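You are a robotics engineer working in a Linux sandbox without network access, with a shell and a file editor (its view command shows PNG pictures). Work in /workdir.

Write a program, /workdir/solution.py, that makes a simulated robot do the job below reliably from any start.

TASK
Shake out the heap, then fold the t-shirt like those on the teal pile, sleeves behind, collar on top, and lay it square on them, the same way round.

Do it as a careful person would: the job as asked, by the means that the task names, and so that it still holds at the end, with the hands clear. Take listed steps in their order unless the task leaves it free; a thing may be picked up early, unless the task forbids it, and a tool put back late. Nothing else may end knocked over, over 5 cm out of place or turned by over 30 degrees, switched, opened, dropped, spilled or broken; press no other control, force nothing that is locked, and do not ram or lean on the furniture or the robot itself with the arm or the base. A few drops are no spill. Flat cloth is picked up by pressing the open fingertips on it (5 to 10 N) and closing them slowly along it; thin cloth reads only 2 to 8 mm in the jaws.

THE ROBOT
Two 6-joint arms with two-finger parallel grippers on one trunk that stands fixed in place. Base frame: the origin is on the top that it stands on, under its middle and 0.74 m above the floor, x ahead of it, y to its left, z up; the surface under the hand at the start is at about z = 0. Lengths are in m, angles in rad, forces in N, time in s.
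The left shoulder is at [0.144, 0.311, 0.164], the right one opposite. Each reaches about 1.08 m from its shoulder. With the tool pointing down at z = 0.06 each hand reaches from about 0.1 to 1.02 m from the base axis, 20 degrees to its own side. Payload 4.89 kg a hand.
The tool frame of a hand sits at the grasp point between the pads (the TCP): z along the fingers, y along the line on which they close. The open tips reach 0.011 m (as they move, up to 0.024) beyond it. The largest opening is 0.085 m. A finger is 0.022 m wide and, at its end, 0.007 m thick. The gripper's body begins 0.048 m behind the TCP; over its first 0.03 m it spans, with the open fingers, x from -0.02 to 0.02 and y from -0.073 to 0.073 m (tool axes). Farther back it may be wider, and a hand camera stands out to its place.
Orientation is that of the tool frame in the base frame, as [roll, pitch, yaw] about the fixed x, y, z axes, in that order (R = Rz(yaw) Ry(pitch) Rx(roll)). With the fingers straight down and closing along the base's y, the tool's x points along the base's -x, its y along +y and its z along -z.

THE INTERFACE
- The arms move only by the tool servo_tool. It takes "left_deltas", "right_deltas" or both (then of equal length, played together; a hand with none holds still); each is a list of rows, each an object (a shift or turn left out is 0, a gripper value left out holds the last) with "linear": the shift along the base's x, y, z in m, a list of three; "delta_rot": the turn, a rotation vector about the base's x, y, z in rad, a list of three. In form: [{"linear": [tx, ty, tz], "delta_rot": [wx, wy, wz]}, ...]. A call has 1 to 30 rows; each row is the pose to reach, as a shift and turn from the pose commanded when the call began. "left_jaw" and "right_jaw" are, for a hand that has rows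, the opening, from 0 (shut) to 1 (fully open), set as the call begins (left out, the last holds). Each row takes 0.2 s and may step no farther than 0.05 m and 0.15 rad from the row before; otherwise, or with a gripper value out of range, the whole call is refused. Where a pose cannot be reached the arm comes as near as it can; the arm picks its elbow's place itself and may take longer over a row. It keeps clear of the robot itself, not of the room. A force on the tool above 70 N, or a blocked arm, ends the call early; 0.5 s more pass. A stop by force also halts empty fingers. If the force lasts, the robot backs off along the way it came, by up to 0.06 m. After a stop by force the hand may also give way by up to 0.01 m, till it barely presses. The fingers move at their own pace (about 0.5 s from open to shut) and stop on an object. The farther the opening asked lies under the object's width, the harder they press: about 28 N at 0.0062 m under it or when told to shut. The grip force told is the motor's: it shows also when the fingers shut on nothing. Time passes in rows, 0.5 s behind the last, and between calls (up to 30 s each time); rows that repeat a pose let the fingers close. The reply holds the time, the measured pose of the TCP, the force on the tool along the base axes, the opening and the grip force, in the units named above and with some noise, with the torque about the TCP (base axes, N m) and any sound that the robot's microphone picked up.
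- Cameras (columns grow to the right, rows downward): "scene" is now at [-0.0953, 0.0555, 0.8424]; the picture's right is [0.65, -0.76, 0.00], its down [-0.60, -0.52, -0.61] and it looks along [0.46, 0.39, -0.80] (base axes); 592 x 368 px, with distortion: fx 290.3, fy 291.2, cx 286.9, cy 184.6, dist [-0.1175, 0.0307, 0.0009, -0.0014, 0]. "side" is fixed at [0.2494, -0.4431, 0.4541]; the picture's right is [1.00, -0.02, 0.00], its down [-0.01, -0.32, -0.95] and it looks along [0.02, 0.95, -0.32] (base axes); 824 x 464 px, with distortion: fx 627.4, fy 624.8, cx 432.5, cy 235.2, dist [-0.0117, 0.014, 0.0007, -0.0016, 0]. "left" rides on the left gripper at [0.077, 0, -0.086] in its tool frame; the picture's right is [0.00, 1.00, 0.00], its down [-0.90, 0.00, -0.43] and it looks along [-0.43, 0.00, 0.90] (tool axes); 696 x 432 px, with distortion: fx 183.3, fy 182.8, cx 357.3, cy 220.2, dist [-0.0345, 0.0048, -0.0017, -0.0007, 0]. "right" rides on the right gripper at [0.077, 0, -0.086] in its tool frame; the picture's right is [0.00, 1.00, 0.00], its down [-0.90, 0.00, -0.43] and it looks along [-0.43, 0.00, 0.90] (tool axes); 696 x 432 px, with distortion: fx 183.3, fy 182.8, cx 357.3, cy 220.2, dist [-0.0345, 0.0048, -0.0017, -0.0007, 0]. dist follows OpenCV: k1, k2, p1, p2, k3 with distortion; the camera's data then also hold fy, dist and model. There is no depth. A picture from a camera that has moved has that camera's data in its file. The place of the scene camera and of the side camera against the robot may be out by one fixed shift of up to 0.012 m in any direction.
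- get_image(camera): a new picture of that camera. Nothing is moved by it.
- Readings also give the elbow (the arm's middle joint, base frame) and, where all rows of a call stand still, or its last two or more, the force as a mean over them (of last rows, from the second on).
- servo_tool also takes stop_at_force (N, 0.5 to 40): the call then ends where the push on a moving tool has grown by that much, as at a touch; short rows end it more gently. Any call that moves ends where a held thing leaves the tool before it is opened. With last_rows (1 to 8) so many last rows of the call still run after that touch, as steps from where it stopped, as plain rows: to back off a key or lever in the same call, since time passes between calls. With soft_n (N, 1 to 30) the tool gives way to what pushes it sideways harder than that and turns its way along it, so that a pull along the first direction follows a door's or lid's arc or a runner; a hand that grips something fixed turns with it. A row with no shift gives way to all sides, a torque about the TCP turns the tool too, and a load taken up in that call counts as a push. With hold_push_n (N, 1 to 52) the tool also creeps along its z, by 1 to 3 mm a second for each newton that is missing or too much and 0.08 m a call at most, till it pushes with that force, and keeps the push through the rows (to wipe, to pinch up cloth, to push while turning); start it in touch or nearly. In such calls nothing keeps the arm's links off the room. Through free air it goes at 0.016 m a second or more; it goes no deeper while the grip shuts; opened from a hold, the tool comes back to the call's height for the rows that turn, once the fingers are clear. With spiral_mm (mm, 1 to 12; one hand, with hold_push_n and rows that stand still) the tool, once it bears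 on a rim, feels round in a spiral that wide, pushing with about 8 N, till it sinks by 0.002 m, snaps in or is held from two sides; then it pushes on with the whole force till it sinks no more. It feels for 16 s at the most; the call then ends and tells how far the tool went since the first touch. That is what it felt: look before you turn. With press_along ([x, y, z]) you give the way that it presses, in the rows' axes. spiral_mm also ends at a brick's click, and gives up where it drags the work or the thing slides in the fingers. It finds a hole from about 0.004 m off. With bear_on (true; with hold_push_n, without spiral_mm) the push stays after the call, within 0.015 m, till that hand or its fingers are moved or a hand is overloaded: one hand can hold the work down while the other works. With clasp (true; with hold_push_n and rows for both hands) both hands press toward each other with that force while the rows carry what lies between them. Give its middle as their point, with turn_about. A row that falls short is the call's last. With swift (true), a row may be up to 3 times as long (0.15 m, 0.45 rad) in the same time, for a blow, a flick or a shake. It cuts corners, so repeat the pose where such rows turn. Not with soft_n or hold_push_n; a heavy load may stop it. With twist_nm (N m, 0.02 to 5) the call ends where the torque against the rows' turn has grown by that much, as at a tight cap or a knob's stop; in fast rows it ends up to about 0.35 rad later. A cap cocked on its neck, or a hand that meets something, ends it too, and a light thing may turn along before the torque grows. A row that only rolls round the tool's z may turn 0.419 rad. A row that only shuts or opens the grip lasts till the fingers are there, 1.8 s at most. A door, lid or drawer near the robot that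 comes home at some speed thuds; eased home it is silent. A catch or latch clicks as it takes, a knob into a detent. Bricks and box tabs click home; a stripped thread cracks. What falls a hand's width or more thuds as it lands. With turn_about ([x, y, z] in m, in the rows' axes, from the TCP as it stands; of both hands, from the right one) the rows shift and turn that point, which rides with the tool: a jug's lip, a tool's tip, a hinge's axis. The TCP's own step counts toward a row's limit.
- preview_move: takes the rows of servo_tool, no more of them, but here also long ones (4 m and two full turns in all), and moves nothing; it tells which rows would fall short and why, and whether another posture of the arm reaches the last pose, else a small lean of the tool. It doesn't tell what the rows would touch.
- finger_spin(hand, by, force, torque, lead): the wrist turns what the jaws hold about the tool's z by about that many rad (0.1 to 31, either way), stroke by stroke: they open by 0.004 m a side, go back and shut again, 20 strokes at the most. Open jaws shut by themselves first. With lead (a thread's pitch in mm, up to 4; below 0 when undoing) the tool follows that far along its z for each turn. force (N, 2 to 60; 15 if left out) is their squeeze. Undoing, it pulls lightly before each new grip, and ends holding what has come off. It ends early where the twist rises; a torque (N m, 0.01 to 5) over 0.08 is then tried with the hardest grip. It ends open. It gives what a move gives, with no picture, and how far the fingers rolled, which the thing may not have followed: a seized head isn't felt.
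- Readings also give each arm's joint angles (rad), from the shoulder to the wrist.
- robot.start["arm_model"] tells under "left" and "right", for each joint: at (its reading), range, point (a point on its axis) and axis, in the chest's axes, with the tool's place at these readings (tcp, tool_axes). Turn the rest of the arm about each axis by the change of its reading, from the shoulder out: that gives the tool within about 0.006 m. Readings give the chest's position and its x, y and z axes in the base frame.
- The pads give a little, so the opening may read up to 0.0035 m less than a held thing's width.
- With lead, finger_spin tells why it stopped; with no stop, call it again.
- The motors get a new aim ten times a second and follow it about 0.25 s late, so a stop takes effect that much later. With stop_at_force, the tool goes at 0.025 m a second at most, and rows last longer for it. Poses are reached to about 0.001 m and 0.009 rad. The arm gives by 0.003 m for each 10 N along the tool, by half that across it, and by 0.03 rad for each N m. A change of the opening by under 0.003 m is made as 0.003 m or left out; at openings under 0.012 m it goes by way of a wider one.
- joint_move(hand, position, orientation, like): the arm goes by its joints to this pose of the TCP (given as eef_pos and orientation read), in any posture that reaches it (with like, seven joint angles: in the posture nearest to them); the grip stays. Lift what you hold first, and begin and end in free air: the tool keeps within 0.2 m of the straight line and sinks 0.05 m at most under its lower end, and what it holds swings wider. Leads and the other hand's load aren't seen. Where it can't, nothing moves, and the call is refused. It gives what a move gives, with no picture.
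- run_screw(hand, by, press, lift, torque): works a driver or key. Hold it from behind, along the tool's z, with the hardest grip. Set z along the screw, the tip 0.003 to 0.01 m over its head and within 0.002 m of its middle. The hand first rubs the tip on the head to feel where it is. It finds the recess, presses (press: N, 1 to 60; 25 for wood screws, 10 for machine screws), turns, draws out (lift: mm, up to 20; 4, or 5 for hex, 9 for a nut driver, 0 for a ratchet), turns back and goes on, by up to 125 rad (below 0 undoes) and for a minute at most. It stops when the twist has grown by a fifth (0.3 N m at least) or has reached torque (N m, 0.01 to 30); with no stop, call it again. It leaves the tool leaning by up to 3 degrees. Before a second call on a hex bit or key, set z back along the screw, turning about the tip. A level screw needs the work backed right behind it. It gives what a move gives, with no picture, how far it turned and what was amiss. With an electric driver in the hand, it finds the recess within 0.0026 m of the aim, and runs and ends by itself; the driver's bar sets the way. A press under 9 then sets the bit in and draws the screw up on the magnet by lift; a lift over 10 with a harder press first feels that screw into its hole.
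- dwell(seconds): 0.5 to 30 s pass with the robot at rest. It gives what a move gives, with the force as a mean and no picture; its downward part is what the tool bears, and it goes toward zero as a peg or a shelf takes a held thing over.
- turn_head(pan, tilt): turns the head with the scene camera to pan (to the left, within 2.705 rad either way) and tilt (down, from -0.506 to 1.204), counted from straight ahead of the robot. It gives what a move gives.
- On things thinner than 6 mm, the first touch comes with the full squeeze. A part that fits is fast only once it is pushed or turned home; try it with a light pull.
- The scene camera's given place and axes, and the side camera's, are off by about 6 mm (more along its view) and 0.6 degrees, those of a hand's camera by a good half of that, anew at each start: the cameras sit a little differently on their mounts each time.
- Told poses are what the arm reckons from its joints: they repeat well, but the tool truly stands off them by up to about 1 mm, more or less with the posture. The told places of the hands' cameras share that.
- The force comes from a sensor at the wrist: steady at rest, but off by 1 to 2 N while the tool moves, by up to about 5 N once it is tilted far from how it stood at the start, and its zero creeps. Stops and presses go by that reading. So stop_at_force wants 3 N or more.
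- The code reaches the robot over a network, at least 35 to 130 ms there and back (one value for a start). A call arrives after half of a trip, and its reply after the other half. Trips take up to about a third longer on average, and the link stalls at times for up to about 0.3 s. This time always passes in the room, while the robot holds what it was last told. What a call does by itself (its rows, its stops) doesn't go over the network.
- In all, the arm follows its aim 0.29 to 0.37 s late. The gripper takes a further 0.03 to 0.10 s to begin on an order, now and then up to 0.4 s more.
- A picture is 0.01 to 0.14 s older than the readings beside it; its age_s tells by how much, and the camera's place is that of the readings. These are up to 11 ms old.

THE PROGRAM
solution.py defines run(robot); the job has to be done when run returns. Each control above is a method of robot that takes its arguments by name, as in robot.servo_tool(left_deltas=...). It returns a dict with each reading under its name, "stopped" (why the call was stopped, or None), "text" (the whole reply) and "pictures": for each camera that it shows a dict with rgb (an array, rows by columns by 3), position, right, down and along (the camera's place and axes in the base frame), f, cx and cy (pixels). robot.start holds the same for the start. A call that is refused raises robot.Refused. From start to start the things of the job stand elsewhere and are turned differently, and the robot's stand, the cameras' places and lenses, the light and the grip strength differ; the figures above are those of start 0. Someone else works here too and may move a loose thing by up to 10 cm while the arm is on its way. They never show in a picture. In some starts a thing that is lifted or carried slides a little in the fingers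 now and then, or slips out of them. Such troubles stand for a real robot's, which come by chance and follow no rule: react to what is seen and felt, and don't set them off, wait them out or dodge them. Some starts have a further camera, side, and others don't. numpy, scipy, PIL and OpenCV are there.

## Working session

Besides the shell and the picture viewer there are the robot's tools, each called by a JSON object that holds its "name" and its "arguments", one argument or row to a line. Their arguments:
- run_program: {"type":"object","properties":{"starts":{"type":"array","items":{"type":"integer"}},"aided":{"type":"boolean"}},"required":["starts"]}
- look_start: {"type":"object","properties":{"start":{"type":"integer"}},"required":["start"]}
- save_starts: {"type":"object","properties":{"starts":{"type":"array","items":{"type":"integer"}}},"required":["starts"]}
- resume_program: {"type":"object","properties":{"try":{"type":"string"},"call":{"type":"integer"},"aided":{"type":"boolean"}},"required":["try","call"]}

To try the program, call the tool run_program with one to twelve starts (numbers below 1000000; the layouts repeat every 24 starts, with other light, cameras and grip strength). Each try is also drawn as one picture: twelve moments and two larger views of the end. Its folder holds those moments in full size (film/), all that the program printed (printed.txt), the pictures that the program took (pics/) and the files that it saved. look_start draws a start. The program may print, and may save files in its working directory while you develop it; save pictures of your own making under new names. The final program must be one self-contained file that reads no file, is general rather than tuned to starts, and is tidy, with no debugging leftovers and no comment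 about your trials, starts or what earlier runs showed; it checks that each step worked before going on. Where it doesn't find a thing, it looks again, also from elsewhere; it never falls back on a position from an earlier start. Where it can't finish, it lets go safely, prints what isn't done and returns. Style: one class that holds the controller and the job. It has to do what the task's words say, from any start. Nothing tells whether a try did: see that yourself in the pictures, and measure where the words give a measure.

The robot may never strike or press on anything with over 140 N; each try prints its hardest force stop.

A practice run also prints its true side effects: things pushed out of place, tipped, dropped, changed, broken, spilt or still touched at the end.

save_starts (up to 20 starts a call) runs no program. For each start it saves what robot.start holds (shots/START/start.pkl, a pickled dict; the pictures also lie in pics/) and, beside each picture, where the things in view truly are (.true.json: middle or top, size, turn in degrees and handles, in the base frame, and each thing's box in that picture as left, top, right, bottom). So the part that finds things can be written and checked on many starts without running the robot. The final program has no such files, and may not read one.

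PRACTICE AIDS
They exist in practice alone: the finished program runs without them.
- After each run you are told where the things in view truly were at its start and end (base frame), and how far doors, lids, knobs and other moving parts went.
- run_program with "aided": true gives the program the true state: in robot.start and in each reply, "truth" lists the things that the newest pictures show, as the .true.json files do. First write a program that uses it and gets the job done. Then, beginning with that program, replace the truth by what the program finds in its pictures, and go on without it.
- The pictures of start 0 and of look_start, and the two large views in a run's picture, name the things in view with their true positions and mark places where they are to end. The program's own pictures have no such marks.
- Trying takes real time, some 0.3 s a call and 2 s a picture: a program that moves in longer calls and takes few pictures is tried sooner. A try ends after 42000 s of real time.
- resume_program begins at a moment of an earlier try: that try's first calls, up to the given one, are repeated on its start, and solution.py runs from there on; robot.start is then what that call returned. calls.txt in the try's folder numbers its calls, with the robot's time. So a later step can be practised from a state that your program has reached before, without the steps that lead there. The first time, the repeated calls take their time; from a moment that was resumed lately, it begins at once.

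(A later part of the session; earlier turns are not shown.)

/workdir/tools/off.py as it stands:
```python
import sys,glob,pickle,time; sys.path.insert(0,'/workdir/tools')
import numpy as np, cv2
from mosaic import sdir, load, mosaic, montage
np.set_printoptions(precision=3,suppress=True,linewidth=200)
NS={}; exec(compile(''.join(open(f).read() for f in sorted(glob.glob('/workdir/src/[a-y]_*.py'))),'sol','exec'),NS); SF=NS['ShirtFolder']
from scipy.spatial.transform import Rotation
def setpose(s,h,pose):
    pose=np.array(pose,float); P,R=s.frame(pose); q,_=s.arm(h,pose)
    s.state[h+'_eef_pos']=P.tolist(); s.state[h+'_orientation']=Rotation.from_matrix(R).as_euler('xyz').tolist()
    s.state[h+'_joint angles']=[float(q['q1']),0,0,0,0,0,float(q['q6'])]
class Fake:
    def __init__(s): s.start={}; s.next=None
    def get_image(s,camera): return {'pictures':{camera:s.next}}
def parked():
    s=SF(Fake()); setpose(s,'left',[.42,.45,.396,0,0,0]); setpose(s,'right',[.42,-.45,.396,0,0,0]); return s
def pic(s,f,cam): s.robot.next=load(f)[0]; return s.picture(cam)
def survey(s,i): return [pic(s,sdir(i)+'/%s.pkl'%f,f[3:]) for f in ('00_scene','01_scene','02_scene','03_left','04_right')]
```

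```bash
cd /workdir && cat src/d_plan.py; cat tools/fin.py tools/truth.py
```

```text
    # ---------------------------------------------------------------- planning two-handed strokes

    def stroke(self, hand, tips, grips, turn=0.0, toward=0.0, tilt=0.0, roll=0.06, slide=None):
        """The ways in which a hand can pinch at the first of the tips and let go at the last.

        A grip is (heading from the pinch to the cloth's edge, cost): the fingers close along it, the
        outer one lower by roll. On the way the hand turns by turn, and should lean by tilt toward
        a heading that turns with it. A way begins above the pinch and ends drawn back, or slid
        along, and lifted."""
        turn, tilt = (np.broadcast_to(x, len(tips)) for x in (turn, tilt))
        azimuth = self.angle(tips[0, :2] - SHOULDER[:2] * [1, SIDE[hand]]) + 0.3 * SIDE[hand]
        ways, costs, axes = [], [], []
        for outward, cost in grips:
            for yaw in outward + np.pi * np.arange(-4.5, 5):
                if abs(yaw + turn[[0, -1]] - azimuth).max() < 3.5:
                    lean = tilt[:, None] * self.unit(toward + turn) + roll * self.unit(outward + turn)
                    ways.append(np.c_[tips, yaw + turn, lean])
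                    costs.append(cost + 0.03 * abs(yaw - azimuth))
                    axes.append(self.axes(outward))
        ways, axes = np.array(ways), np.array(axes)
        leans = self.ring((0.2, 0.42, 0.68, 0.95), 8)
        poses = np.repeat(ways[:, :, None], len(leans), 2)
        poses[..., 4:] += leans
        at_pinch = np.array([(roll + more, pitch) for pitch in np.linspace(-0.625, 0.625, 11) for more in (-0.08, 0, 0.1)])
        poses[:, 0, :, 4:] = at_pinch @ axes
        poses[:, 0, :, 2] += 0.011 * abs(at_pinch[:, 1]) + 0.03 * np.maximum(abs(at_pinch[:, 0]) - 0.06, 0)
        offsets = poses[..., 4:] - ways[:, :, None, 4:]
        cost = np.r_[2.0, [0.3] * (len(tips) - 2), 2.5][:, None] * (offsets ** 2).sum(-1)
        cost[:, 0] += np.array(costs)[:, None] + 40 * (at_pinch[:, 0] - roll) ** 2
        back = poses[:, -1:].copy()
        fingers = self.frame(back)[1][..., 2]
        back[..., :3] += -0.04 * fingers if slide is None else slide + np.arccos(-fingers[..., 2:].clip(-1)) * [0, 0, 0.016]
        ends = [0, *range(len(tips)), -1, -1]
        return self.choices(hand, np.concatenate([poses[:, :1] + 1.5 * HOVER, poses, back, back + HOVER], 1), offsets[:, ends],
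                            np.pad(cost, ((0, 0), (1, 2), (0, 0))), np.r_[20, [1.5] * (len(tips) - 1), 40, 3])

    def choices(self, hand, poses, offsets, cost, stiffness):
        """Poses by way, waypoint and lean, with what each costs and what each change of lean costs."""
        slack, spheres = self.slack(hand, poses)
        square = ((offsets[:, 1:, :, None] - offsets[:, :-1, None]) ** 2).sum(-1)
        change = square * np.reshape(stiffness, (-1, 1, 1)) + 30 * np.maximum(square - 0.3, 0)
        return {"poses": poses, "spheres": spheres.astype("f4"), "cost": cost + self.strain(slack), "change": change}

    def ease(self, paths):
        """Fills paths in by short steps, leaning the hands a little more where that keeps them clear."""
        strokes = {}
        for hand, rows in self.fill(paths, 0.045, 0.1).items():
            leans = self.ring((0.05, 0.11, 0.19, 0.3), 8)
            offsets = np.zeros((1, len(rows), 1, 1)) + leans
            cost = np.r_[100, [2] * (len(rows) - 2), 100][:, None] * (offsets ** 2).sum(-1)
            strokes[hand] = self.choices(hand, rows[:, None] + np.pad(offsets, [(0, 0)] * 3 + [(4, 0)]), offsets, cost, 60)
        return self.solve(strokes)[1]

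    @staticmethod
    def cheapest(stroke):
        """What each way of a stroke costs at least, leaving the other arm out of account."""
        total = stroke["cost"][:, 0]
        for k in range(1, stroke["cost"].shape[1]):
            total = (total[:, None] + stroke["change"][:, k - 1]).min(-1) + stroke["cost"][:, k]
        return total.min(-1)

    def solve(self, strokes):
        """The best pair of paths for the strokes of both hands, and its cost."""
        left, right = strokes["left"], strokes["right"]
        bounds, best = self.cheapest(left)[:, None] + self.cheapest(right), (np.inf, None)
        for i, j in zip(*np.unravel_index(np.argsort(bounds, None)[:5], bounds.shape)):
            if bounds[i, j] > best[0] - 0.2 or (best[1] and bounds[i, j] > 40):
                break
            cost = (left["cost"][i, :, :, None] + right["cost"][j, :, None]
                    + self.strain(self.apart(left["spheres"][i, :, :, None], right["spheres"][j, :, None])))
            for k in range(1, len(cost)):
                moved = (cost[k - 1] + left["change"][i, k - 1, :, :, None]).min(1)
                cost[k] += (moved[:, None] + right["change"][j, k - 1]).min(2)
            if cost[-1].min() < best[0]:
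                run = [np.unravel_index(cost[-1].argmin(), cost[-1].shape)]
                for k in range(len(cost) - 2, -1, -1):
                    total = cost[k] + left["change"][i, k, run[0][0], :, None] + right["change"][j, k, run[0][1]]
                    run.insert(0, np.unravel_index(total.argmin(), total.shape))
                points, run = np.arange(len(cost)), np.array(run)
                best = (cost[-1].min(), {"left": left["poses"][i, points, run[:, 0]], "right": right["poses"][j, points, run[:, 1]]})
        return best

    def either_way(self, points, plan):
        """The better plan of the two ways in which the hands can share two points."""
        line = (points[0] - points[1]) / np.linalg.norm(points[0] - points[1])
        shares = [share for share, sign in (((0, 1), 1), ((1, 0), -1)) if sign * line[1] > -0.55]
        return min((plan(dict(zip(HANDS, share))) for share in shares), key=lambda found: found[0])

    def route(self, points, body, lift, end, heading, half, lay):
        """Lifts two points toward the body of the cloth, carries them and lays them at an end.

        Gives for each point its tips and its side of the heading, and the turn, and the cost
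        of the hanging cloth coming near the robot."""
        line = points[0] - points[1]
        side = np.sign(line @ self.unit(heading[0] + np.pi / 2))
        turn = self.wrap(heading[1] - self.angle(side * line) + np.pi / 2)
        up = np.array([[*(points.mean(0) + s * body), z, 0, np.linalg.norm(line) / 2] for s, z in lift])
        down = np.array([[*(end + s * self.unit(heading[1])), z, turn, 0] for s, z in lay])
        down[:, 4] = half
        count = int(np.ceil(np.linalg.norm((down[0] - up[-1]) / [0.14, 0.14, 0.14, 0.5, 0.1])))
        way = np.vstack([up, np.linspace(up[-1], down[0], max(count, 2) + 1)[1:-1], down])
        across = way[:, 4:] * self.unit(self.angle(line) + way[:, 3])
        tips = [np.c_[way[:, :2] + sign * across, way[:, 2]] for sign in (1, -1)]
        curtain = way[None, :, :2] + np.linspace(-1.2, 1.2, 7)[:, None, None] * across
        near = np.min([np.linalg.norm(curtain - at, axis=-1) - r for at, r in FOOTINGS], (0, 1))
        return tips, way[:, 3], 20 * np.maximum(0.03 - near, 0).sum()

    def plan_shake(self, corners, level, hang, place):
        """Takes two corners, spreads them and lays the shirt at a place (middle, heading of its free end).

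        The first corner comes to lie on the right of that heading."""
        points, (span, drop), heading = np.array([point for point, _ in corners]), hang, place[1] + np.pi
        spans = np.repeat([min(np.linalg.norm(points[0] - points[1]), span - 0.01, 0.31), span], (1, 5))
        lift = np.c_[[0, 0, 0], level + np.array([0.002, 0.15, drop - 0.04])]
        lay = [(-drop, drop + 0.06)] * 2 + [(-drop, drop - 0.05), (-0.22, 0.17), (-0.11, 0.105), (0, 0.04)]
        tips, turn, cost = self.route(points, np.zeros(2), lift, place[0] + 0.44 * drop * self.unit(heading),
                                      (self.angle(points[0] - points[1]) - np.pi / 2, heading), spans / 2, lay)
        total, paths = self.either_way(points, lambda share: self.solve({
            hand: self.stroke(hand, tips[k], [(corners[k][1] + a, 0.15 * abs(a)) for a in (-0.8, 0, 0.8, 1.57)], turn)
            for hand, k in share.items()}))
        return total + cost + 0.5 * turn[-1] ** 2, paths

    def plan_hem(self, points, outward, place):
        """Takes the hem's corners and lays the shirt on its other face at a place (middle, heading of its hem)."""
        centre, heading = place
        tips, turn, cost = self.route(points, -self.unit(outward), LIFT_BY_HEM, centre + 0.17 * self.unit(heading),
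                                      (outward + np.pi, heading), np.linalg.norm(points[0] - points[1]) / 2 + 0.002, LAY_BY_HEM)
        grips, slide = [(outward + a, 6 * abs(a)) for a in (-0.7, 0, 0.7)], np.r_[0.07 * self.unit(heading), -0.008]
        total, paths = self.either_way(points, lambda share: self.solve({
            hand: self.stroke(hand, tips[k], grips, turn, slide=slide) for hand, k in share.items()}))
        return total + cost + 0.5 * turn[-1] ** 2, paths

    def plan_side(self, points, middle, heading, sign, line):
        """Folds a side over the back by its sleeve and its hem, along a line that far from the middle at each."""
        normal = heading + sign * np.pi / 2
        out = self.unit(normal)
        beyond = np.maximum((points - middle) @ out - line, 0.01)
        sweep = np.linspace(0, np.pi, 9)
        grips = [[(normal + a, 1.2 * abs(a)) for a in (-0.6, 0, 0.6)], [(normal, 0), (normal - sign * 0.6, 1.2), (normal + sign * 0.5, 3)]]

        def plan(share):
            strokes = {}
            for hand, k in share.items():
                inward = beyond[k] - (beyond[k] - BEND[k] * sweep / np.pi) * np.cos(sweep)
                tips = np.c_[points[k] - inward[:, None] * out, 0.003 + 0.75 * beyond[k] * np.sin(sweep) + 0.012 * sweep / np.pi]
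                tips[0, 2] = TOUCH
                strokes[hand] = self.stroke(hand, tips, grips[k], 0.0, normal, -0.6 * sweep / np.pi)
            return self.solve(strokes)
        return self.either_way(points, plan)

    def plan_halve(self, points, heading, travel):
        """Takes the strip by its hem and turns that over, toward a heading, onto the shoulders."""
        sweep = np.linspace(0, np.pi, 9)
        way = np.c_[travel / 2 * (1 - np.cos(sweep))[:, None] * self.unit(heading),
                    TOUCH + 0.38 * travel * np.sin(sweep) + 0.032 * sweep / np.pi]
        grips = [(heading + np.pi + a, 6 * abs(a)) for a in (-0.5, 0, 0.5)]
        return self.either_way(points, lambda share: self.solve({
            hand: self.stroke(hand, np.r_[points[k], 0] + way, grips, 0.0, heading, 0.5 * sweep / np.pi) for hand, k in share.items()}))

    def plan_stack(self, points, heading, swerves=(0,)):
        """Takes the packet at two points of its fold and lays it on the pile the other way up, its collar landing first.

        The packet swerves toward the hand that leans more toward the collar; the lay is turned against that."""
        pile, plans = self.pile, []
        ahead, left = self.axes(pile["heading"])
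        end = pile["centre"] - (pile["size"][0] / 2 - 0.051) * ahead
        for swerve in swerves:
            tips, turn, cost = self.route(points, self.unit(heading), LIFT_BY_FOLD, end, (heading, pile["heading"] + np.pi - swerve),
                                          np.linalg.norm(points[0] - points[1]) / 2, np.add(LAY_BY_FOLD, [0, pile["top"]]))
            total, paths = self.either_way(points, lambda share: self.solve({
                hand: self.stroke(hand, tips[k], [(heading + np.pi, 0)], turn, roll=0.15) for hand, k in share.items()}))
            across = paths["left"][-3] - paths["right"][-3]
            remaining = SWERVE * np.sign(across[:2] @ left) * across[4:] @ ahead - swerve
            plans.append((total + cost + 0.1 * turn[-1] ** 2 + 3000 * remaining ** 2 * (len(swerves) > 1), paths))
        return min(plans, key=lambda plan: plan[0])

    # ---------------------------------------------------------------- choosing places on the table

    @staticmethod
    def rim(corners):
        """Points along a line through corners and along its mirror image."""
        half = np.linspace(corners[:-1], corners[1:], 3, endpoint=False).reshape(-1, 2)
        return np.vstack([half, corners[-1:], half * [1, -1], np.multiply(corners[-1:], [1, -1])])

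    def crowding(self, points, margin):
        """How far points (..., n, 2) are from having a free margin of table round them."""
        free = np.min([np.linalg.norm(points - at, axis=-1) - r for at, r in FOOTINGS]
                      + [self.to_box(points, self.pile), self.on_table(points)], 0)
        return np.maximum(margin - free, 0)

    def awkward(self, pairs):
        """A rough cost for the two hands to be at pairs of points (..., n, 2, 2)."""
        reach = np.linalg.norm(pairs[..., None, :] - SHOULDER[:2] * [[1, 1], [1, -1]], axis=-1)
        cost = (np.maximum(0.33 - reach, 0) / 0.1) ** 2 + (np.maximum(reach - 0.8, 0) / 0.12) ** 2
        line = pairs[..., 0, :] - pairs[..., 1, :]
        slant = line[..., 1] / np.linalg.norm(line, axis=-1)
        straight = cost[..., 0, 0] + cost[..., 1, 1] + 6 * np.maximum(-slant, 0)
        return np.minimum(straight, cost[..., 0, 1] + cost[..., 1, 0] + 6 * np.maximum(slant, 0)).sum(-1)

    def best_place(self, rough, exact, good):
        """The best of all places (x, y, heading): sifted by a rough cost, decided by the exact one.

        The search goes on while a place with a good exact cost could still win; a poor winner is nudged about."""
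        places = np.stack(np.meshgrid(np.arange(0.1, 0.8, 0.02), np.arange(-0.7, 0.7, 0.02),
                                      np.arange(-np.pi, np.pi, np.pi / 24)), -1).reshape(-1, 3)
        places = places[self.crowding(places[:, :2], 0.1) == 0]
        costs = np.concatenate([rough(part[:, None, :2], part[:, 2]) for part in np.array_split(places, 20)])

        def rate(place):
            cost = exact(place[:2], place[2])
            return cost + rough(place[None, None, :2], place[2:])[0], cost, tuple(place)
        found = []
        while len(found) < 6 or (len(found) < 24 and costs.min() + good < min(found)[0]):
            place = places[costs.argmin()]
            found.append(rate(place))
            offset = np.c_[places[:, :2] - place[:2], 0.2 * self.wrap(places[:, 2] - place[2])]
            costs[np.linalg.norm(offset, axis=1) < (0.055 if found[-1][1] < 2.5 * good else 0.08)] += 100
        for best in sorted(found)[:2]:
            for nudge in np.vstack([k * np.diag([0.02, 0.02, 0.09]) for k in (1, -1, 0.5, -0.5)]):
                while min(found)[1] > 1.5 * good and (trial := rate(best[2] + nudge)) < best:
                    found.append(best := trial)
        *centre, heading = min(found)[2]
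        return np.array(centre), heading

    def folding_place(self):
        """Where to lay the shirt out so that it lies clear and every fold is within reach."""
        both = np.array([[1, 1], [1, -1]])
        body = self.rim([(0.235, 0), (0.235, 0.08), (0.21, 0.16), (0.03, 0.16), (-0.16, 0.16), (-0.22, 0.05), (-0.22, 0)])
        sleeves = self.rim([(-0.04, 0.22), (-0.11, 0.26), (-0.16, 0.16)])
        hem, cuff, shoulder = (np.array(point) * both for point in ((0.205, 0.155), (-0.11, 0.255), (-0.185, 0.055)))
        pairs = np.array([hem, hem * [-1.4, 1], [cuff[0], hem[0]], [cuff[1], hem[1]], shoulder, shoulder * [-1.25, 1]])

        def rough(centres, headings):
            axes = self.axes(headings)
            return (200 * self.crowding(centres + body @ axes, 0.035).max(-1) + 100 * self.crowding(centres + sleeves @ axes, 0.035).max(-1)
                    + 0.5 * self.awkward(centres[:, None] + pairs @ axes[:, None]) + 0.3 * self.wrap(headings - self.pile["heading"]) ** 2)

        def exact(centre, heading):
            hems, cuffs, shoulders = (centre + points @ self.axes(heading) for points in (hem, cuff, shoulder))
            parts = [self.plan_hem(hems - 0.33 * self.unit(heading), heading + np.pi, (centre, heading)),
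                     *(self.plan_side(np.array([cuffs[k], hems[k]]), centre, heading, 1 - 2 * k, 0.1) for k in (0, 1)),
                     self.plan_halve(shoulders + 0.4 * self.unit(heading), heading + np.pi, 0.375),
                     self.plan_stack(shoulders + 0.173 * self.unit(heading), heading + np.pi)]
            return sum(cost for cost, _ in parts)
        return self.best_place(rough, exact, 7)

    def staging_place(self, plan, length, natural):
        """Where a plan should lay a shirt of that length for its hem to be taken next; it needs no turn for the natural heading."""
        both, longer = np.array([[1, 1], [1, -1]]), np.array([length / BY_CUFFS[1], 1])
        body = self.rim([(0.17, 0), (0.17, 0.16), (0, 0.16)]) * longer
        top = self.rim([(-0.06, 0.2), (-0.14, 0.22), (-0.14, 0)]) * longer
        pairs = np.array([(0.14, 0.14), (-0.15, 0.21), (0.19, 0.21)])[:, None] * both * longer

        def rough(centres, headings):
            axes = self.axes(headings)
            return (300 * self.crowding(centres + body @ axes, 0.04).max(-1) + 40 * self.crowding(centres + top @ axes, 0.02).max(-1)
                    + 0.5 * self.awkward(centres[:, None] + pairs @ axes[:, None]) + 8 * ((centres[:, 0] - self.place[0]) ** 2).sum(-1)
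                    + 1.5 * self.wrap(headings + np.pi - self.place[1]) ** 2 + 4 * np.maximum(abs(self.wrap(headings - natural)) - 1.3, 0) ** 2)

        def exact(centre, heading):
            return plan((centre, heading))[0] + self.plan_hem(centre + pairs[0] @ self.axes(heading), heading, self.place)[0]
        return self.best_place(rough, exact, 4)
"""fin.py run [starts]: last check picture in the pile's frame, collar up, with the pile's outline and 1.5 cm beyond"""
from off import *
import os
from scipy import ndimage
s=parked(); ims=[];lab=[]; W=int(os.environ.get('W',400)); R=0.17
ds=sorted(glob.glob('/workdir/runs/'+sys.argv[1]+'*'),key=lambda d:int(d.split('start')[1]))
if len(sys.argv)>2: ds=[d for d in ds if d.split('start')[1] in sys.argv[2].split(',')]
for d in ds:
    fs=sorted(glob.glob(d+'/[0-9][0-9]_check_look.pkl'))
    for f in (fs if os.environ.get('ALL') else fs[-1:]):
        p=load(f)[0]; P=p['pile']; ax=s.axes(P['heading']); t=np.linspace(R,-R,W)
        loc=np.stack(np.meshgrid(t,t,indexing='ij'),-1); pts=np.concatenate([P['centre']+loc@ax,np.full((W,W,1),P["top"]+0.018)],-1)
        u,v,ins=s.project(p,pts); col=cv2.remap(p['rgb'].astype('f4'),u.astype('f4'),v.astype('f4'),cv2.INTER_CUBIC)
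        m=s.teal(col,ins); lb,n=ndimage.label(m); m=ndimage.binary_fill_holes(lb==np.bincount(lb[lb>0]).argmax()); q=loc[m]
        im=np.ascontiguousarray(np.clip(col*110/np.median(col[m][:,1]),0,255).astype('u1')[...,::-1])
        px=lambda a,b:(int((R-b)*W/2/R),int((R-a)*W/2/R))
        h=np.array([0.226,0.184])/2
        for e,c in ((0,(0,255,255)),(0.015,(0,0,255))): cv2.rectangle(im,px(*(h+e)),px(*-(h+e)),c,1)
        cv2.line(im,px(R,0),px(R-0.04,0),(0,0,255))
        over=1000*np.r_[q[:,0].max()-h[0],-q[:,0].min()-h[0],q[:,1].max()-h[1],-q[:,1].min()-h[1]]
        txt='top %.0f bot %.0f L %.0f R %.0f'%tuple(over); print(d.split('start')[1],txt,'cam h %.2f off %.2f'%(p['position'][2],np.linalg.norm(p['position'][:2]-P['centre'])))
        cv2.putText(im,txt,(4,W-6),0,0.5,(0,0,200)); ims.append(im); lab.append(d.split('start')[1])
cv2.imwrite('/workdir/view/a.png',montage(ims,int(os.environ.get('C',4)),W,lab))
"""truth.py run: the aided runs' true end state in the pile's frame (mm), and top_z by step"""
from off import *
import re
s=parked()
for d in sorted(glob.glob('/workdir/runs/'+sys.argv[1]+'*'),key=lambda d:int(d.split('start')[1])):
    step='';tops={};last=None;pile=None
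    for l in open(d+'/log.txt'):
        if l.startswith('STEP'): step=l.split()[1]
        if l.startswith('TRUTH'):
            T=eval(l[6:]); sh=[t for t in T if 'snow' in t['name']]; P=[t for t in T if 'folded' in t['name'] and t['centre'][2]>0.025]
            if P: pile=P[0]
            if sh: tops[step]=sh[0]['top_z']; last=(step,sh[0])
    o=d.split('start')[1]+' '+' '.join('%s %.0f'%(k[:5],1000*v) for k,v in tops.items() if k!='survey')
    if last and last[1]['centre'][2]>0.045:
        ax=s.axes(np.radians(pile['yaw']+90)); f=lambda p:np.round(1000*(np.array(p)[...,:2]-pile['centre'][:2])@ax.T).astype(int).tolist(); t=last[1]
        o+=' | mid %s neck %s corners %s hem %s'%(f(t['centre']),f(t['neck']),sorted(f(t['corners'])),f(t['own_corners'][:2]))
    print(o)
```

```bash
cd /workdir && cat src/*.py > solution.py && grep -H CHECK runs/034*/log.txt runs/03[56]*/log.txt | cut -c1-230; tools/py tools/truth.py 034; tools/py tools/fin.py 034
```

```text
runs/034_start1054/log.txt:CHECK 235.0 over 0.011 along [ 0.008  0.001  0.017 -0.002  0.012] left [ 0.001 -0.013 -0.009  0.002  0.002] scores [0.76  0.889 0.867 0.935 0.948]
runs/034_start1056/log.txt:CHECK 239.4 over 0.017 along [-0.004  0.001  0.002 -0.008 -0.004] left [ 0.002 -0.002 -0.001  0.002  0.004] scores [0.856 0.957 0.964 0.929 0.956]
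runs/034_start1059/log.txt:CHECK 242.3 over 0.007 along [0.016 0.018 0.019 0.018 0.014] left [-0.002 -0.007 -0.004 -0.002 -0.001] scores [0.91  0.966 0.924 0.988 0.977]
runs/034_start1063/log.txt:CHECK 246.0 over 0.018 along [-0.001  0.002  0.007 -0.006  0.002] left [ 0.007 -0.001  0.001  0.008  0.012] scores [0.829 0.94  0.952 0.857 0.949]
runs/034_start1064/log.txt:CHECK 230.6 over 0.007 along [0.009 0.01  0.011 0.006 0.009] left [-0.001 -0.007 -0.002  0.002  0.002] scores [0.796 0.958 0.941 0.957 0.951]
runs/034_start1065/log.txt:CHECK 237.1 over 0.020 along [0.005 0.007 0.01  0.001 0.007] left [0.022 0.017 0.018 0.017 0.024] scores [0.905 0.878 0.961 0.739 0.968]
runs/034_start1068/log.txt:CHECK 214.7 over 0.022 along [ 0.    -0.003  0.01  -0.007  0.005] left [ 0.009 -0.001  0.     0.009  0.014] scores [0.715 0.913 0.925 0.873 0.942]
runs/034_start1068/log.txt:CHECK 218.5 over 0.022 along [ 0.    -0.003  0.01  -0.007  0.005] left [ 0.009 -0.001  0.     0.009  0.014] scores [0.719 0.913 0.925 0.873 0.942]
runs/034_start1068/log.txt:CHECK 222.4 over 0.022 along [ 0.001 -0.003  0.01  -0.006  0.005] left [ 0.009 -0.001  0.     0.01   0.014] scores [0.714 0.911 0.923 0.876 0.941]
runs/034_start1075/log.txt:CHECK 234.2 over 0.010 along [0.01  0.013 0.012 0.007 0.01 ] left [0.007 0.002 0.004 0.006 0.007] scores [0.918 0.917 0.951 0.936 0.957]
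runs/034_start1076/log.txt:CHECK 211.7 over 0.011 along [0.017 0.015 0.018 0.015 0.017] left [0.004 0.002 0.004 0.002 0.003] scores [0.873 0.959 0.943 0.98  0.959]
runs/035_start1068/log.txt:CHECK 218.4 over 0.022 along [-0.037 -0.037 -0.037 -0.033 -0.019] left [-0.022 -0.022 -0.022 -0.023 -0.01 ] scores [1.    1.    1.    0.18  0.655]
runs/035_start1068/log.txt:CHECK 228.9 over 0.010 along [-0.037 -0.037 -0.037 -0.03  -0.017] left [-0.022 -0.022 -0.022  0.005 -0.016] scores [1.    1.    1.    0.091 0.508]
runs/036_start1068/log.txt:CHECK 227.3 over 0.010 along [0.003 0.004 0.006 0.001 0.003] left [-0.001 -0.004 -0.002 -0.     0.002] scores [0.922 0.961 0.957 0.956 0.956]
runs/036_start1068/log.txt:CHECK 237.0 over 0.010 along [-0.004 -0.003 -0.002 -0.005 -0.004] left [ 0.    -0.004 -0.001 -0.     0.003] scores [0.942 0.922 0.946 0.966 0.95 ]
runs/036_start1068/log.txt:CHECK 245.1 over 0.009 along [-0.004 -0.003 -0.001 -0.005 -0.003] left [ 0.    -0.004 -0.001 -0.     0.003] scores [0.934 0.921 0.941 0.946 0.949]
1054 sprea 106 shake 37 turn_ 23 fold_ 32 halve 37 stack 111 check 82 | mid [-14, 4] neck [102, 15] corners [[-105, 77], [-82, -90], [81, 92], [104, -61]] hem [[75, 55], [77, 4]]
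1056 sprea 111 shake 42 turn_ 25 fold_ 31 halve 38 stack 107 check 85 | mid [-15, -4] neck [89, 5] corners [[-103, -80], [-103, 74], [71, 92], [92, -92]] hem [[75, 38], [107, -62]]
1059 sprea 111 shake 45 turn_ 29 fold_ 40 halve 35 stack 109 check 84 | mid [-10, -1] neck [110, -4] corners [[-104, 74], [-94, -83], [97, -90], [105, 73]] hem [[59, 40], [88, -38]]
1060 sprea 111 shake 55
1063 sprea 111 shake 43 turn_ 35 fold_ 34 halve 43 stack 104 check 85 | mid [-11, 2] neck [91, 27] corners [[-105, 77], [-96, -90], [68, 102], [90, -78]] hem [[83, 42], [91, -50]]
1064 sprea 111 shake 43 turn_ 33 fold_ 34 halve 38 stack 109 check 87 | mid [-16, 4] neck [102, 4] corners [[-102, 78], [-98, -83], [97, -74], [107, 60]] hem [[56, 29], [86, -25]]
1065 sprea 109 shake 41 turn_ 25 fold_ 37 halve 45 stack 104 check 80 | mid [-9, -1] neck [101, 23] corners [[-102, -82], [-95, 88], [77, -93], [107, 79]] hem [[108, 38], [80, -77]]
1067 sprea 111 shake 44 turn_ 30
1068 sprea 111 shake 34 turn_ 24 fold_ 32 halve 41 stack 108 check 81 take_ 81 | mid [-18, 4] neck [91, 26] corners [[-113, 75], [-102, -90], [65, 112], [102, -60]] hem [[71, 45], [76, -17]]
1071 sprea 111 shake 46 turn_ 31
1075 sprea 111 shake 41 turn_ 29 fold_ 41 halve 42 stack 107 check 92 | mid [-14, -1] neck [105, 8] corners [[-102, -85], [-98, 73], [87, -87], [108, 62]] hem [[87, 41], [70, -41]]
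1076 sprea 111 shake 37 turn_ 26 fold_ 45 halve 44 stack 108 check 83 | mid [-10, 0] neck [110, 0] corners [[-103, 79], [-97, -80], [103, -86], [104, 71]] hem [[63, 24], [76, -51]]
1054 top 2 bot 2 L 7 R 4 cam h 0.38 off 0.00
1056 top -4 bot -0 L 0 R 13 cam h 0.38 off 0.00
1059 top 5 bot -0 L 3 R 1 cam h 0.38 off 0.00
1063 top -5 bot -5 L 14 R -3 cam h 0.38 off 0.00
1064 top 4 bot -4 L 3 R -3 cam h 0.38 off 0.00
1065 top -2 bot -6 L 3 R 15 cam h 0.37 off 0.00
1068 top -0 bot 6 L 18 R -2 cam h 0.38 off 0.00
1075 top 2 bot -2 L -2 R 6 cam h 0.38 off 0.00
1076 top 8 bot -0 L -0 R 3 cam h 0.38 off 0.00
```

View /workdir/view/a.png

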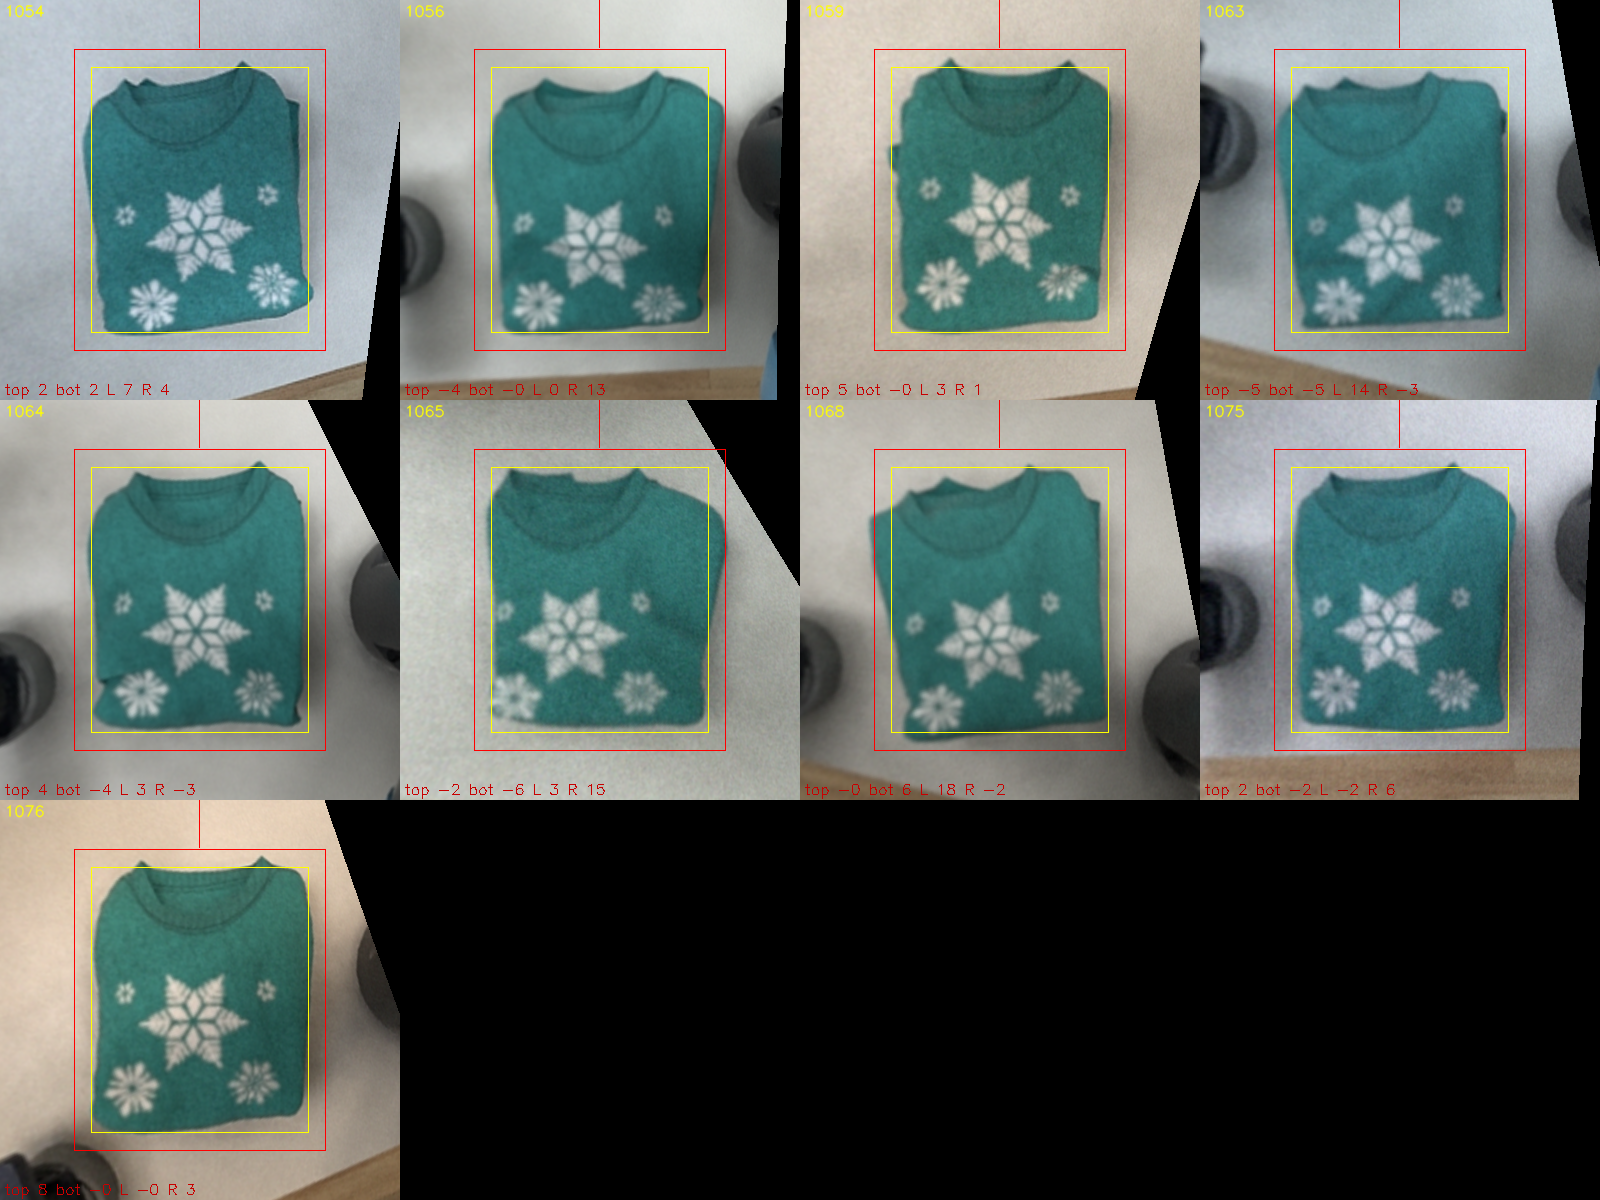

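```bash
cd /workdir && cat tools/sides.py tools/leans.py tools/v.py; tools/py tools/sides.py 034; grep -v '^    ' runs/034_start1065/log.txt | grep -v TRUTH | cut -c1-220 | tail -50
```

```text
"""sides.py run: outlines flat / after fold 1 / after fold 2 in the flat shirt's frame, collar up"""
from off import *
import re,os
s=parked(); ims=[];lab=[]; K=900
for d in sorted(glob.glob('/workdir/runs/'+sys.argv[1]+'*'),key=lambda d:int(d.split('start')[1])):
    t=open(d+'/log.txt').read(); m=re.findall(r'FLAT \(array\(\[ *(\S+) *, *(\S+) *\]\), np.float64\((\S+)\), np.float64\((\S+)\)\)',t)
    if not m: continue
    x,y,h,Ln=map(float,m[-1]); ax=s.axes(h); neck=np.array([x,y])-Ln/2*s.unit(h); s.table=[(np.array([1.,0]),9,False)]
    g=lambda n:sorted(glob.glob(d+'/[0-9][0-9]_'+n+'.pkl'))
    fs=[f[-1] for f in (g('spread_out_look'),g("fold_side*_look"),g('halve_look') or g('stack_look'),g('halve_look') and g('stack_look')) if f]
    im=np.zeros((520,520,3),'u1'); px=lambda P:np.round(np.c_[260+K*((P-neck)@ax.T)[:,1],40+K*((P-neck)@ax.T)[:,0]]).astype('i4')
    for v in (-.095,0,.095): cv2.line(im,(int(260+K*v),0),(int(260+K*v),520),(70,70,70))
    for v in (0,.235): cv2.line(im,(0,int(40+K*v)),(520,int(40+K*v)),(70,70,70))
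    o=d.split('start')[1]
    for f,col in zip(fs,((255,255,255),(0,255,255),(0,0,255),(0,255,0))):
        p=load(f)[0]; s.pile=p['pile']; sh=s.outline([p],np.array([x,y]),0.006)
        if not sh: continue
        for q in px(sh['points'][sh['depth']<0.002]): cv2.circle(im,tuple(map(int,q)),1,col,-1)
        for k,q in p.get('marks',[]): cv2.drawMarker(im,tuple(map(int,px(q[None])[0])),col,1 if k else 0,12,2)
        loc=(sh['points']-neck)@ax.T
        if col==(0,0,255): o+=' '+' '.join('%4.0f/%4.0f'%tuple(1000*np.percentile(loc[abs(loc[:,0]-st)<0.004,1],(100,0))) for st in (.06,.12,.18,.24,.32,.37))
    print(o); ims.append(im); lab.append(d.split('start')[1])
cv2.imwrite('/workdir/view/a.png',montage(ims,4 if len(ims)>9 else 3,480,lab))
from off import *
import re
s=parked()
for d in sorted(glob.glob('/workdir/runs/'+sys.argv[1]+'*'),key=lambda d:int(d.split('start')[1])):
    L=open(d+'/log.txt').read().split('\n')
    i=[k for k,l in enumerate(L) if l.startswith('PINCH stack')]
    if not i: continue
    i=i[0]; out=d.split('start')[1]+' '+L[i][12:]
    P=lambda l:[np.array(x.split(),float) for x in re.findall(r'[LR] \[([^\]]+)\]',l)]
    j=[k for k in range(i,len(L)) if 'dwell' in L[k]][0]
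    for k in (i-1,j,j+1):
        a,b=P(L[k]); l=(a-b)[:2]; n=np.linalg.norm(l); l/=n; f=np.array([l[1],-l[0]])
        out+=' | n%.0f dz%3.0f lat %5.2f %5.2f fwd %5.2f %5.2f'%(1000*n,1000*(a[2]-b[2]),a[4:]@l,b[4:]@l,a[4:]@f,b[4:]@f)
    print(out)
"""v.py run starts width cols spec... ; spec = glob prefix (after NN_), optional #k for kth match; look pictures drawn as plan views (prefix r: raw)"""
from off import *
import os
s=parked()
def view(f,W,mode):
    p=load(f)[0]
    if mode=='r' or 'screens' not in p or 'scene' in f:
        im=p['rgb'][...,::-1]
        if mode=='c':
            h,w=im.shape[:2]; im=im[int(h*.25):int(h*.9),int(w*.25):int(w*.75)]
        return np.clip(im*1.3,0,255).astype('u1')
    eye=p['position']; c=eye[:2]+p['along'][:2]*0
    g,col,seen=s.plan_view(p,c,0.6,0.004,0.01); t=s.teal(col,seen); b=s.blobs(g,t,0.005)
    if b: c=min((g[x].mean(0) for x in b[:2]),key=lambda q:np.linalg.norm(q-c))
    R=float(os.environ.get('R',0.32)); g,col,seen=s.plan_view(p,c,R,float(os.environ.get('Z',0.004)),2*R/W)
    im=np.ascontiguousarray(np.clip(col*float(os.environ.get('G',1.5)),0,255).astype('u1')[::-1,::-1,::-1])
    px=lambda q:(int((c[1]+R-q[1])*W/2/R),int((c[0]+R-q[0])*W/2/R))
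    for x in np.arange(-.3,1,.1):
        for y in np.arange(-.9,1,.1): cv2.circle(im,px((x,y)),1,(0,0,255),-1)
    cv2.putText(im,'c %.2f %.2f'%tuple(c),(2,W-4),0,0.4,(0,255,255))
    for k,q in p.get('marks',[]): cv2.drawMarker(im,px(q),(0,255,255) if k else (255,0,255),0,8)
    return im
run,starts,W,C=sys.argv[1],sys.argv[2],int(sys.argv[3]),int(sys.argv[4]); ims=[];lab=[]
ds=sorted(glob.glob('/workdir/runs/'+run+'*'),key=lambda d:int(d.split('start')[1]))
if starts!='all': ds=[d for n in starts.split(',') for d in ds if d.split('start')[1]==n]
for d in ds:
    for sp in sys.argv[5:]:
        mode,sp=sp.split(':') if ':' in sp else ('t',sp); sp,k=sp.split('#') if '#' in sp else (sp,'0')
        fs=sorted(glob.glob(d+'/[0-9][0-9]_'+sp+'*.pkl'))
        for f in (fs if k=='*' else fs[int(k):][:1] or [None]):
            if f is None and os.environ.get('SKIP'): continue
            ims.append(view(f,W,mode) if f else np.zeros((10,W,3),'u1')); lab.append(d.split('start')[1]+' '+(os.path.basename(f)[:-4] if f else ''))
cv2.imwrite('/workdir/view/'+os.environ.get('O','a')+'.png',montage(ims,C,W,lab))
1054   95/ -79  100/ -78   98/ -73   99/ -68   97/ -62   97/ -61
1056   93/ -82   93/ -83   90/ -81   89/ -80   88/ -75   86/ -72
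1059   76/ -91   80/ -91   80/ -90   82/ -87   82/ -81   82/ -76
1063   83/ -96   85/ -95   82/ -93   82/ -91   84/ -83   83/ -77
1064   93/ -79   95/ -82   92/ -81   93/ -79   90/ -75   89/ -72
1065   67/-110   65/-112   67/-109   66/-103   69/ -86   71/ -86
1068   88/ -93   86/ -92   84/ -90   82/ -89   78/ -91   75/ -86
1071
1075   84/ -95   87/ -88   84/ -88   83/ -89   80/ -83   80/ -78
1076   78/ -94   85/ -96   82/ -95   76/ -94   71/ -90   67/ -87
PLAN shake_out cost 1.8 apart 0.017
PLAN   left slack 0.026 [ 0.131 -0.144  0.005 -2.232  0.106  0.234] [ 0.21  -0.105  0.04  -2.819 -0.019  0.057] spin -34 leans 0.26 0.06
PLAN   right slack 0.020 [ 0.24  -0.309  0.006  0.508  0.357  0.13 ] [ 0.21  -0.495  0.04  -0.078  0.292 -0.357] spin -34 leans 0.38 0.46
PINCH shake_out [0.0041, 0.0065]
DONE shake_out 100.3 
HEM [0.018 0.992] print 0.0022 cut 0.02 area 0.100 length 0.325
STEP turn_over 102.4 
PLAN turn_over cost 3.0 apart 0.021
PLAN   left slack 0.018 [ 0.449 -0.185 -0.002 -1.562  0.06   0.001] [ 0.22  -0.017  0.012 -2.09  -0.089  0.112] spin -30 leans 0.06 0.14
PLAN   right slack 0.009 [ 0.452 -0.455 -0.002 -1.562  0.06   0.001] [ 0.084 -0.255  0.012 -2.09   0.349  0.267] spin -30 leans 0.06 0.44
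PINCH turn_over [0.0036, 0.0056]
DONE turn_over 128.3 
HEM [2.538 0.996] print 0.0001 cut 0.00 area 0.140 length 0.434
FLAT (array([ 0.284, -0.222]), np.float64(2.5907366561350855), np.float64(0.42975411529019303))
AMISS (np.float64(0.0), np.float64(0.22650594837069182))
FLAT (array([ 0.284, -0.222]), np.float64(2.5907366561350855), np.float64(0.42975411529019303))
DONE spread_out 132.5 
PLAN fold_side cost 7.0 apart 0.004
PLAN   left slack 0.006 [ 0.043 -0.231  0.007 -0.551 -0.51   0.125] [ 0.083 -0.167  0.015 -0.551  0.483  0.46 ] spin 0 leans 0.52 0.67
PLAN   right slack 0.006 [ 0.246 -0.44   0.002  0.049  0.377 -0.042] [ 0.345 -0.279  0.015  0.049  0.317  0.451] spin 0 leans 0.38 0.55
PINCH fold_side [0.0036, 0.006]
DRIFT 1 [0.011 0.016] (array([ 0.284, -0.222]), np.float64(2.5907366561350855))
DONE fold_side 156.9 
STEP fold_side 156.9 (-1,)
SIZE fold_side [0.436 0.322]
PLAN fold_side cost 1.1 apart 0.018
PLAN   left slack 0.060 [ 0.476 -0.098 -0.002 -0.551  0.031  0.051] [ 0.379 -0.256  0.015 -0.551 -0.141 -0.319] spin 0 leans 0.06 0.35
PLAN   right slack 0.016 [ 0.189 -0.021 -0.002  2.591  0.031  0.051] [ 0.14  -0.1    0.015  2.591 -0.283 -0.04 ] spin 0 leans 0.06 0.29
PINCH fold_side [0.0053, 0.0036]
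DRIFT -1 [0.015 0.027] (array([ 0.284, -0.222]), np.float64(2.5907366561350855))
DONE fold_side 182.0 
STEP halve 182.0 ()
BOX halve [ 0.291 -0.206] 2.648 [0.446 0.167]
SIZE halve [0.446 0.183]
PLAN halve cost 3.6 apart 0.009
PLAN   left slack 0.029 [ 0.145 -0.061  0.005 -2.065  0.243  0.579] [ 0.461 -0.231  0.03  -2.065  0.387 -0.009] spin 0 leans 0.63 0.39
PLAN   right slack 0.012 [ 0.09  -0.165 -0.001  1.077  0.006  0.139] [ 0.406 -0.335  0.03   1.077  0.387 -0.409] spin 0 leans 0.14 0.56
PINCH halve [0.0044, 0.0068]
DONE halve 207.6 
STEP stack 207.6 ()
BOX stack [ 0.377 -0.259] 2.570 [0.231 0.174]
SIZE stack [0.231 0.18 ]
PLAN stack cost 3.7 apart 0.014
PLAN   left slack 0.025 [ 0.335 -0.158  0.008 -2.142  0.212  0.607] [ 0.433  0.181  0.076 -1.534 -0.15   0.195] spin 35 leans 0.64 0.25
PLAN   right slack 0.027 [ 0.268 -0.263  0.003  0.999  0.009  0.291] [ 0.437  0.057  0.076  1.607 -0.15  -0.205] spin 35 leans 0.29 0.25
PINCH stack [0.0077, 0.008]
DONE stack 235.6 [array([0.381, 0.117]), np.float64(-3.105141613056783), array([0.217, 0.176]), np.float64(0.036064764219796916)]
STEP check 235.6 ()
CHECK 237.1 over 0.020 along [0.005 0.007 0.01  0.001 0.007] left [0.022 0.017 0.018 0.017 0.024] scores [0.905 0.878 0.961 0.739 0.968]
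DONE check 237.1 
```

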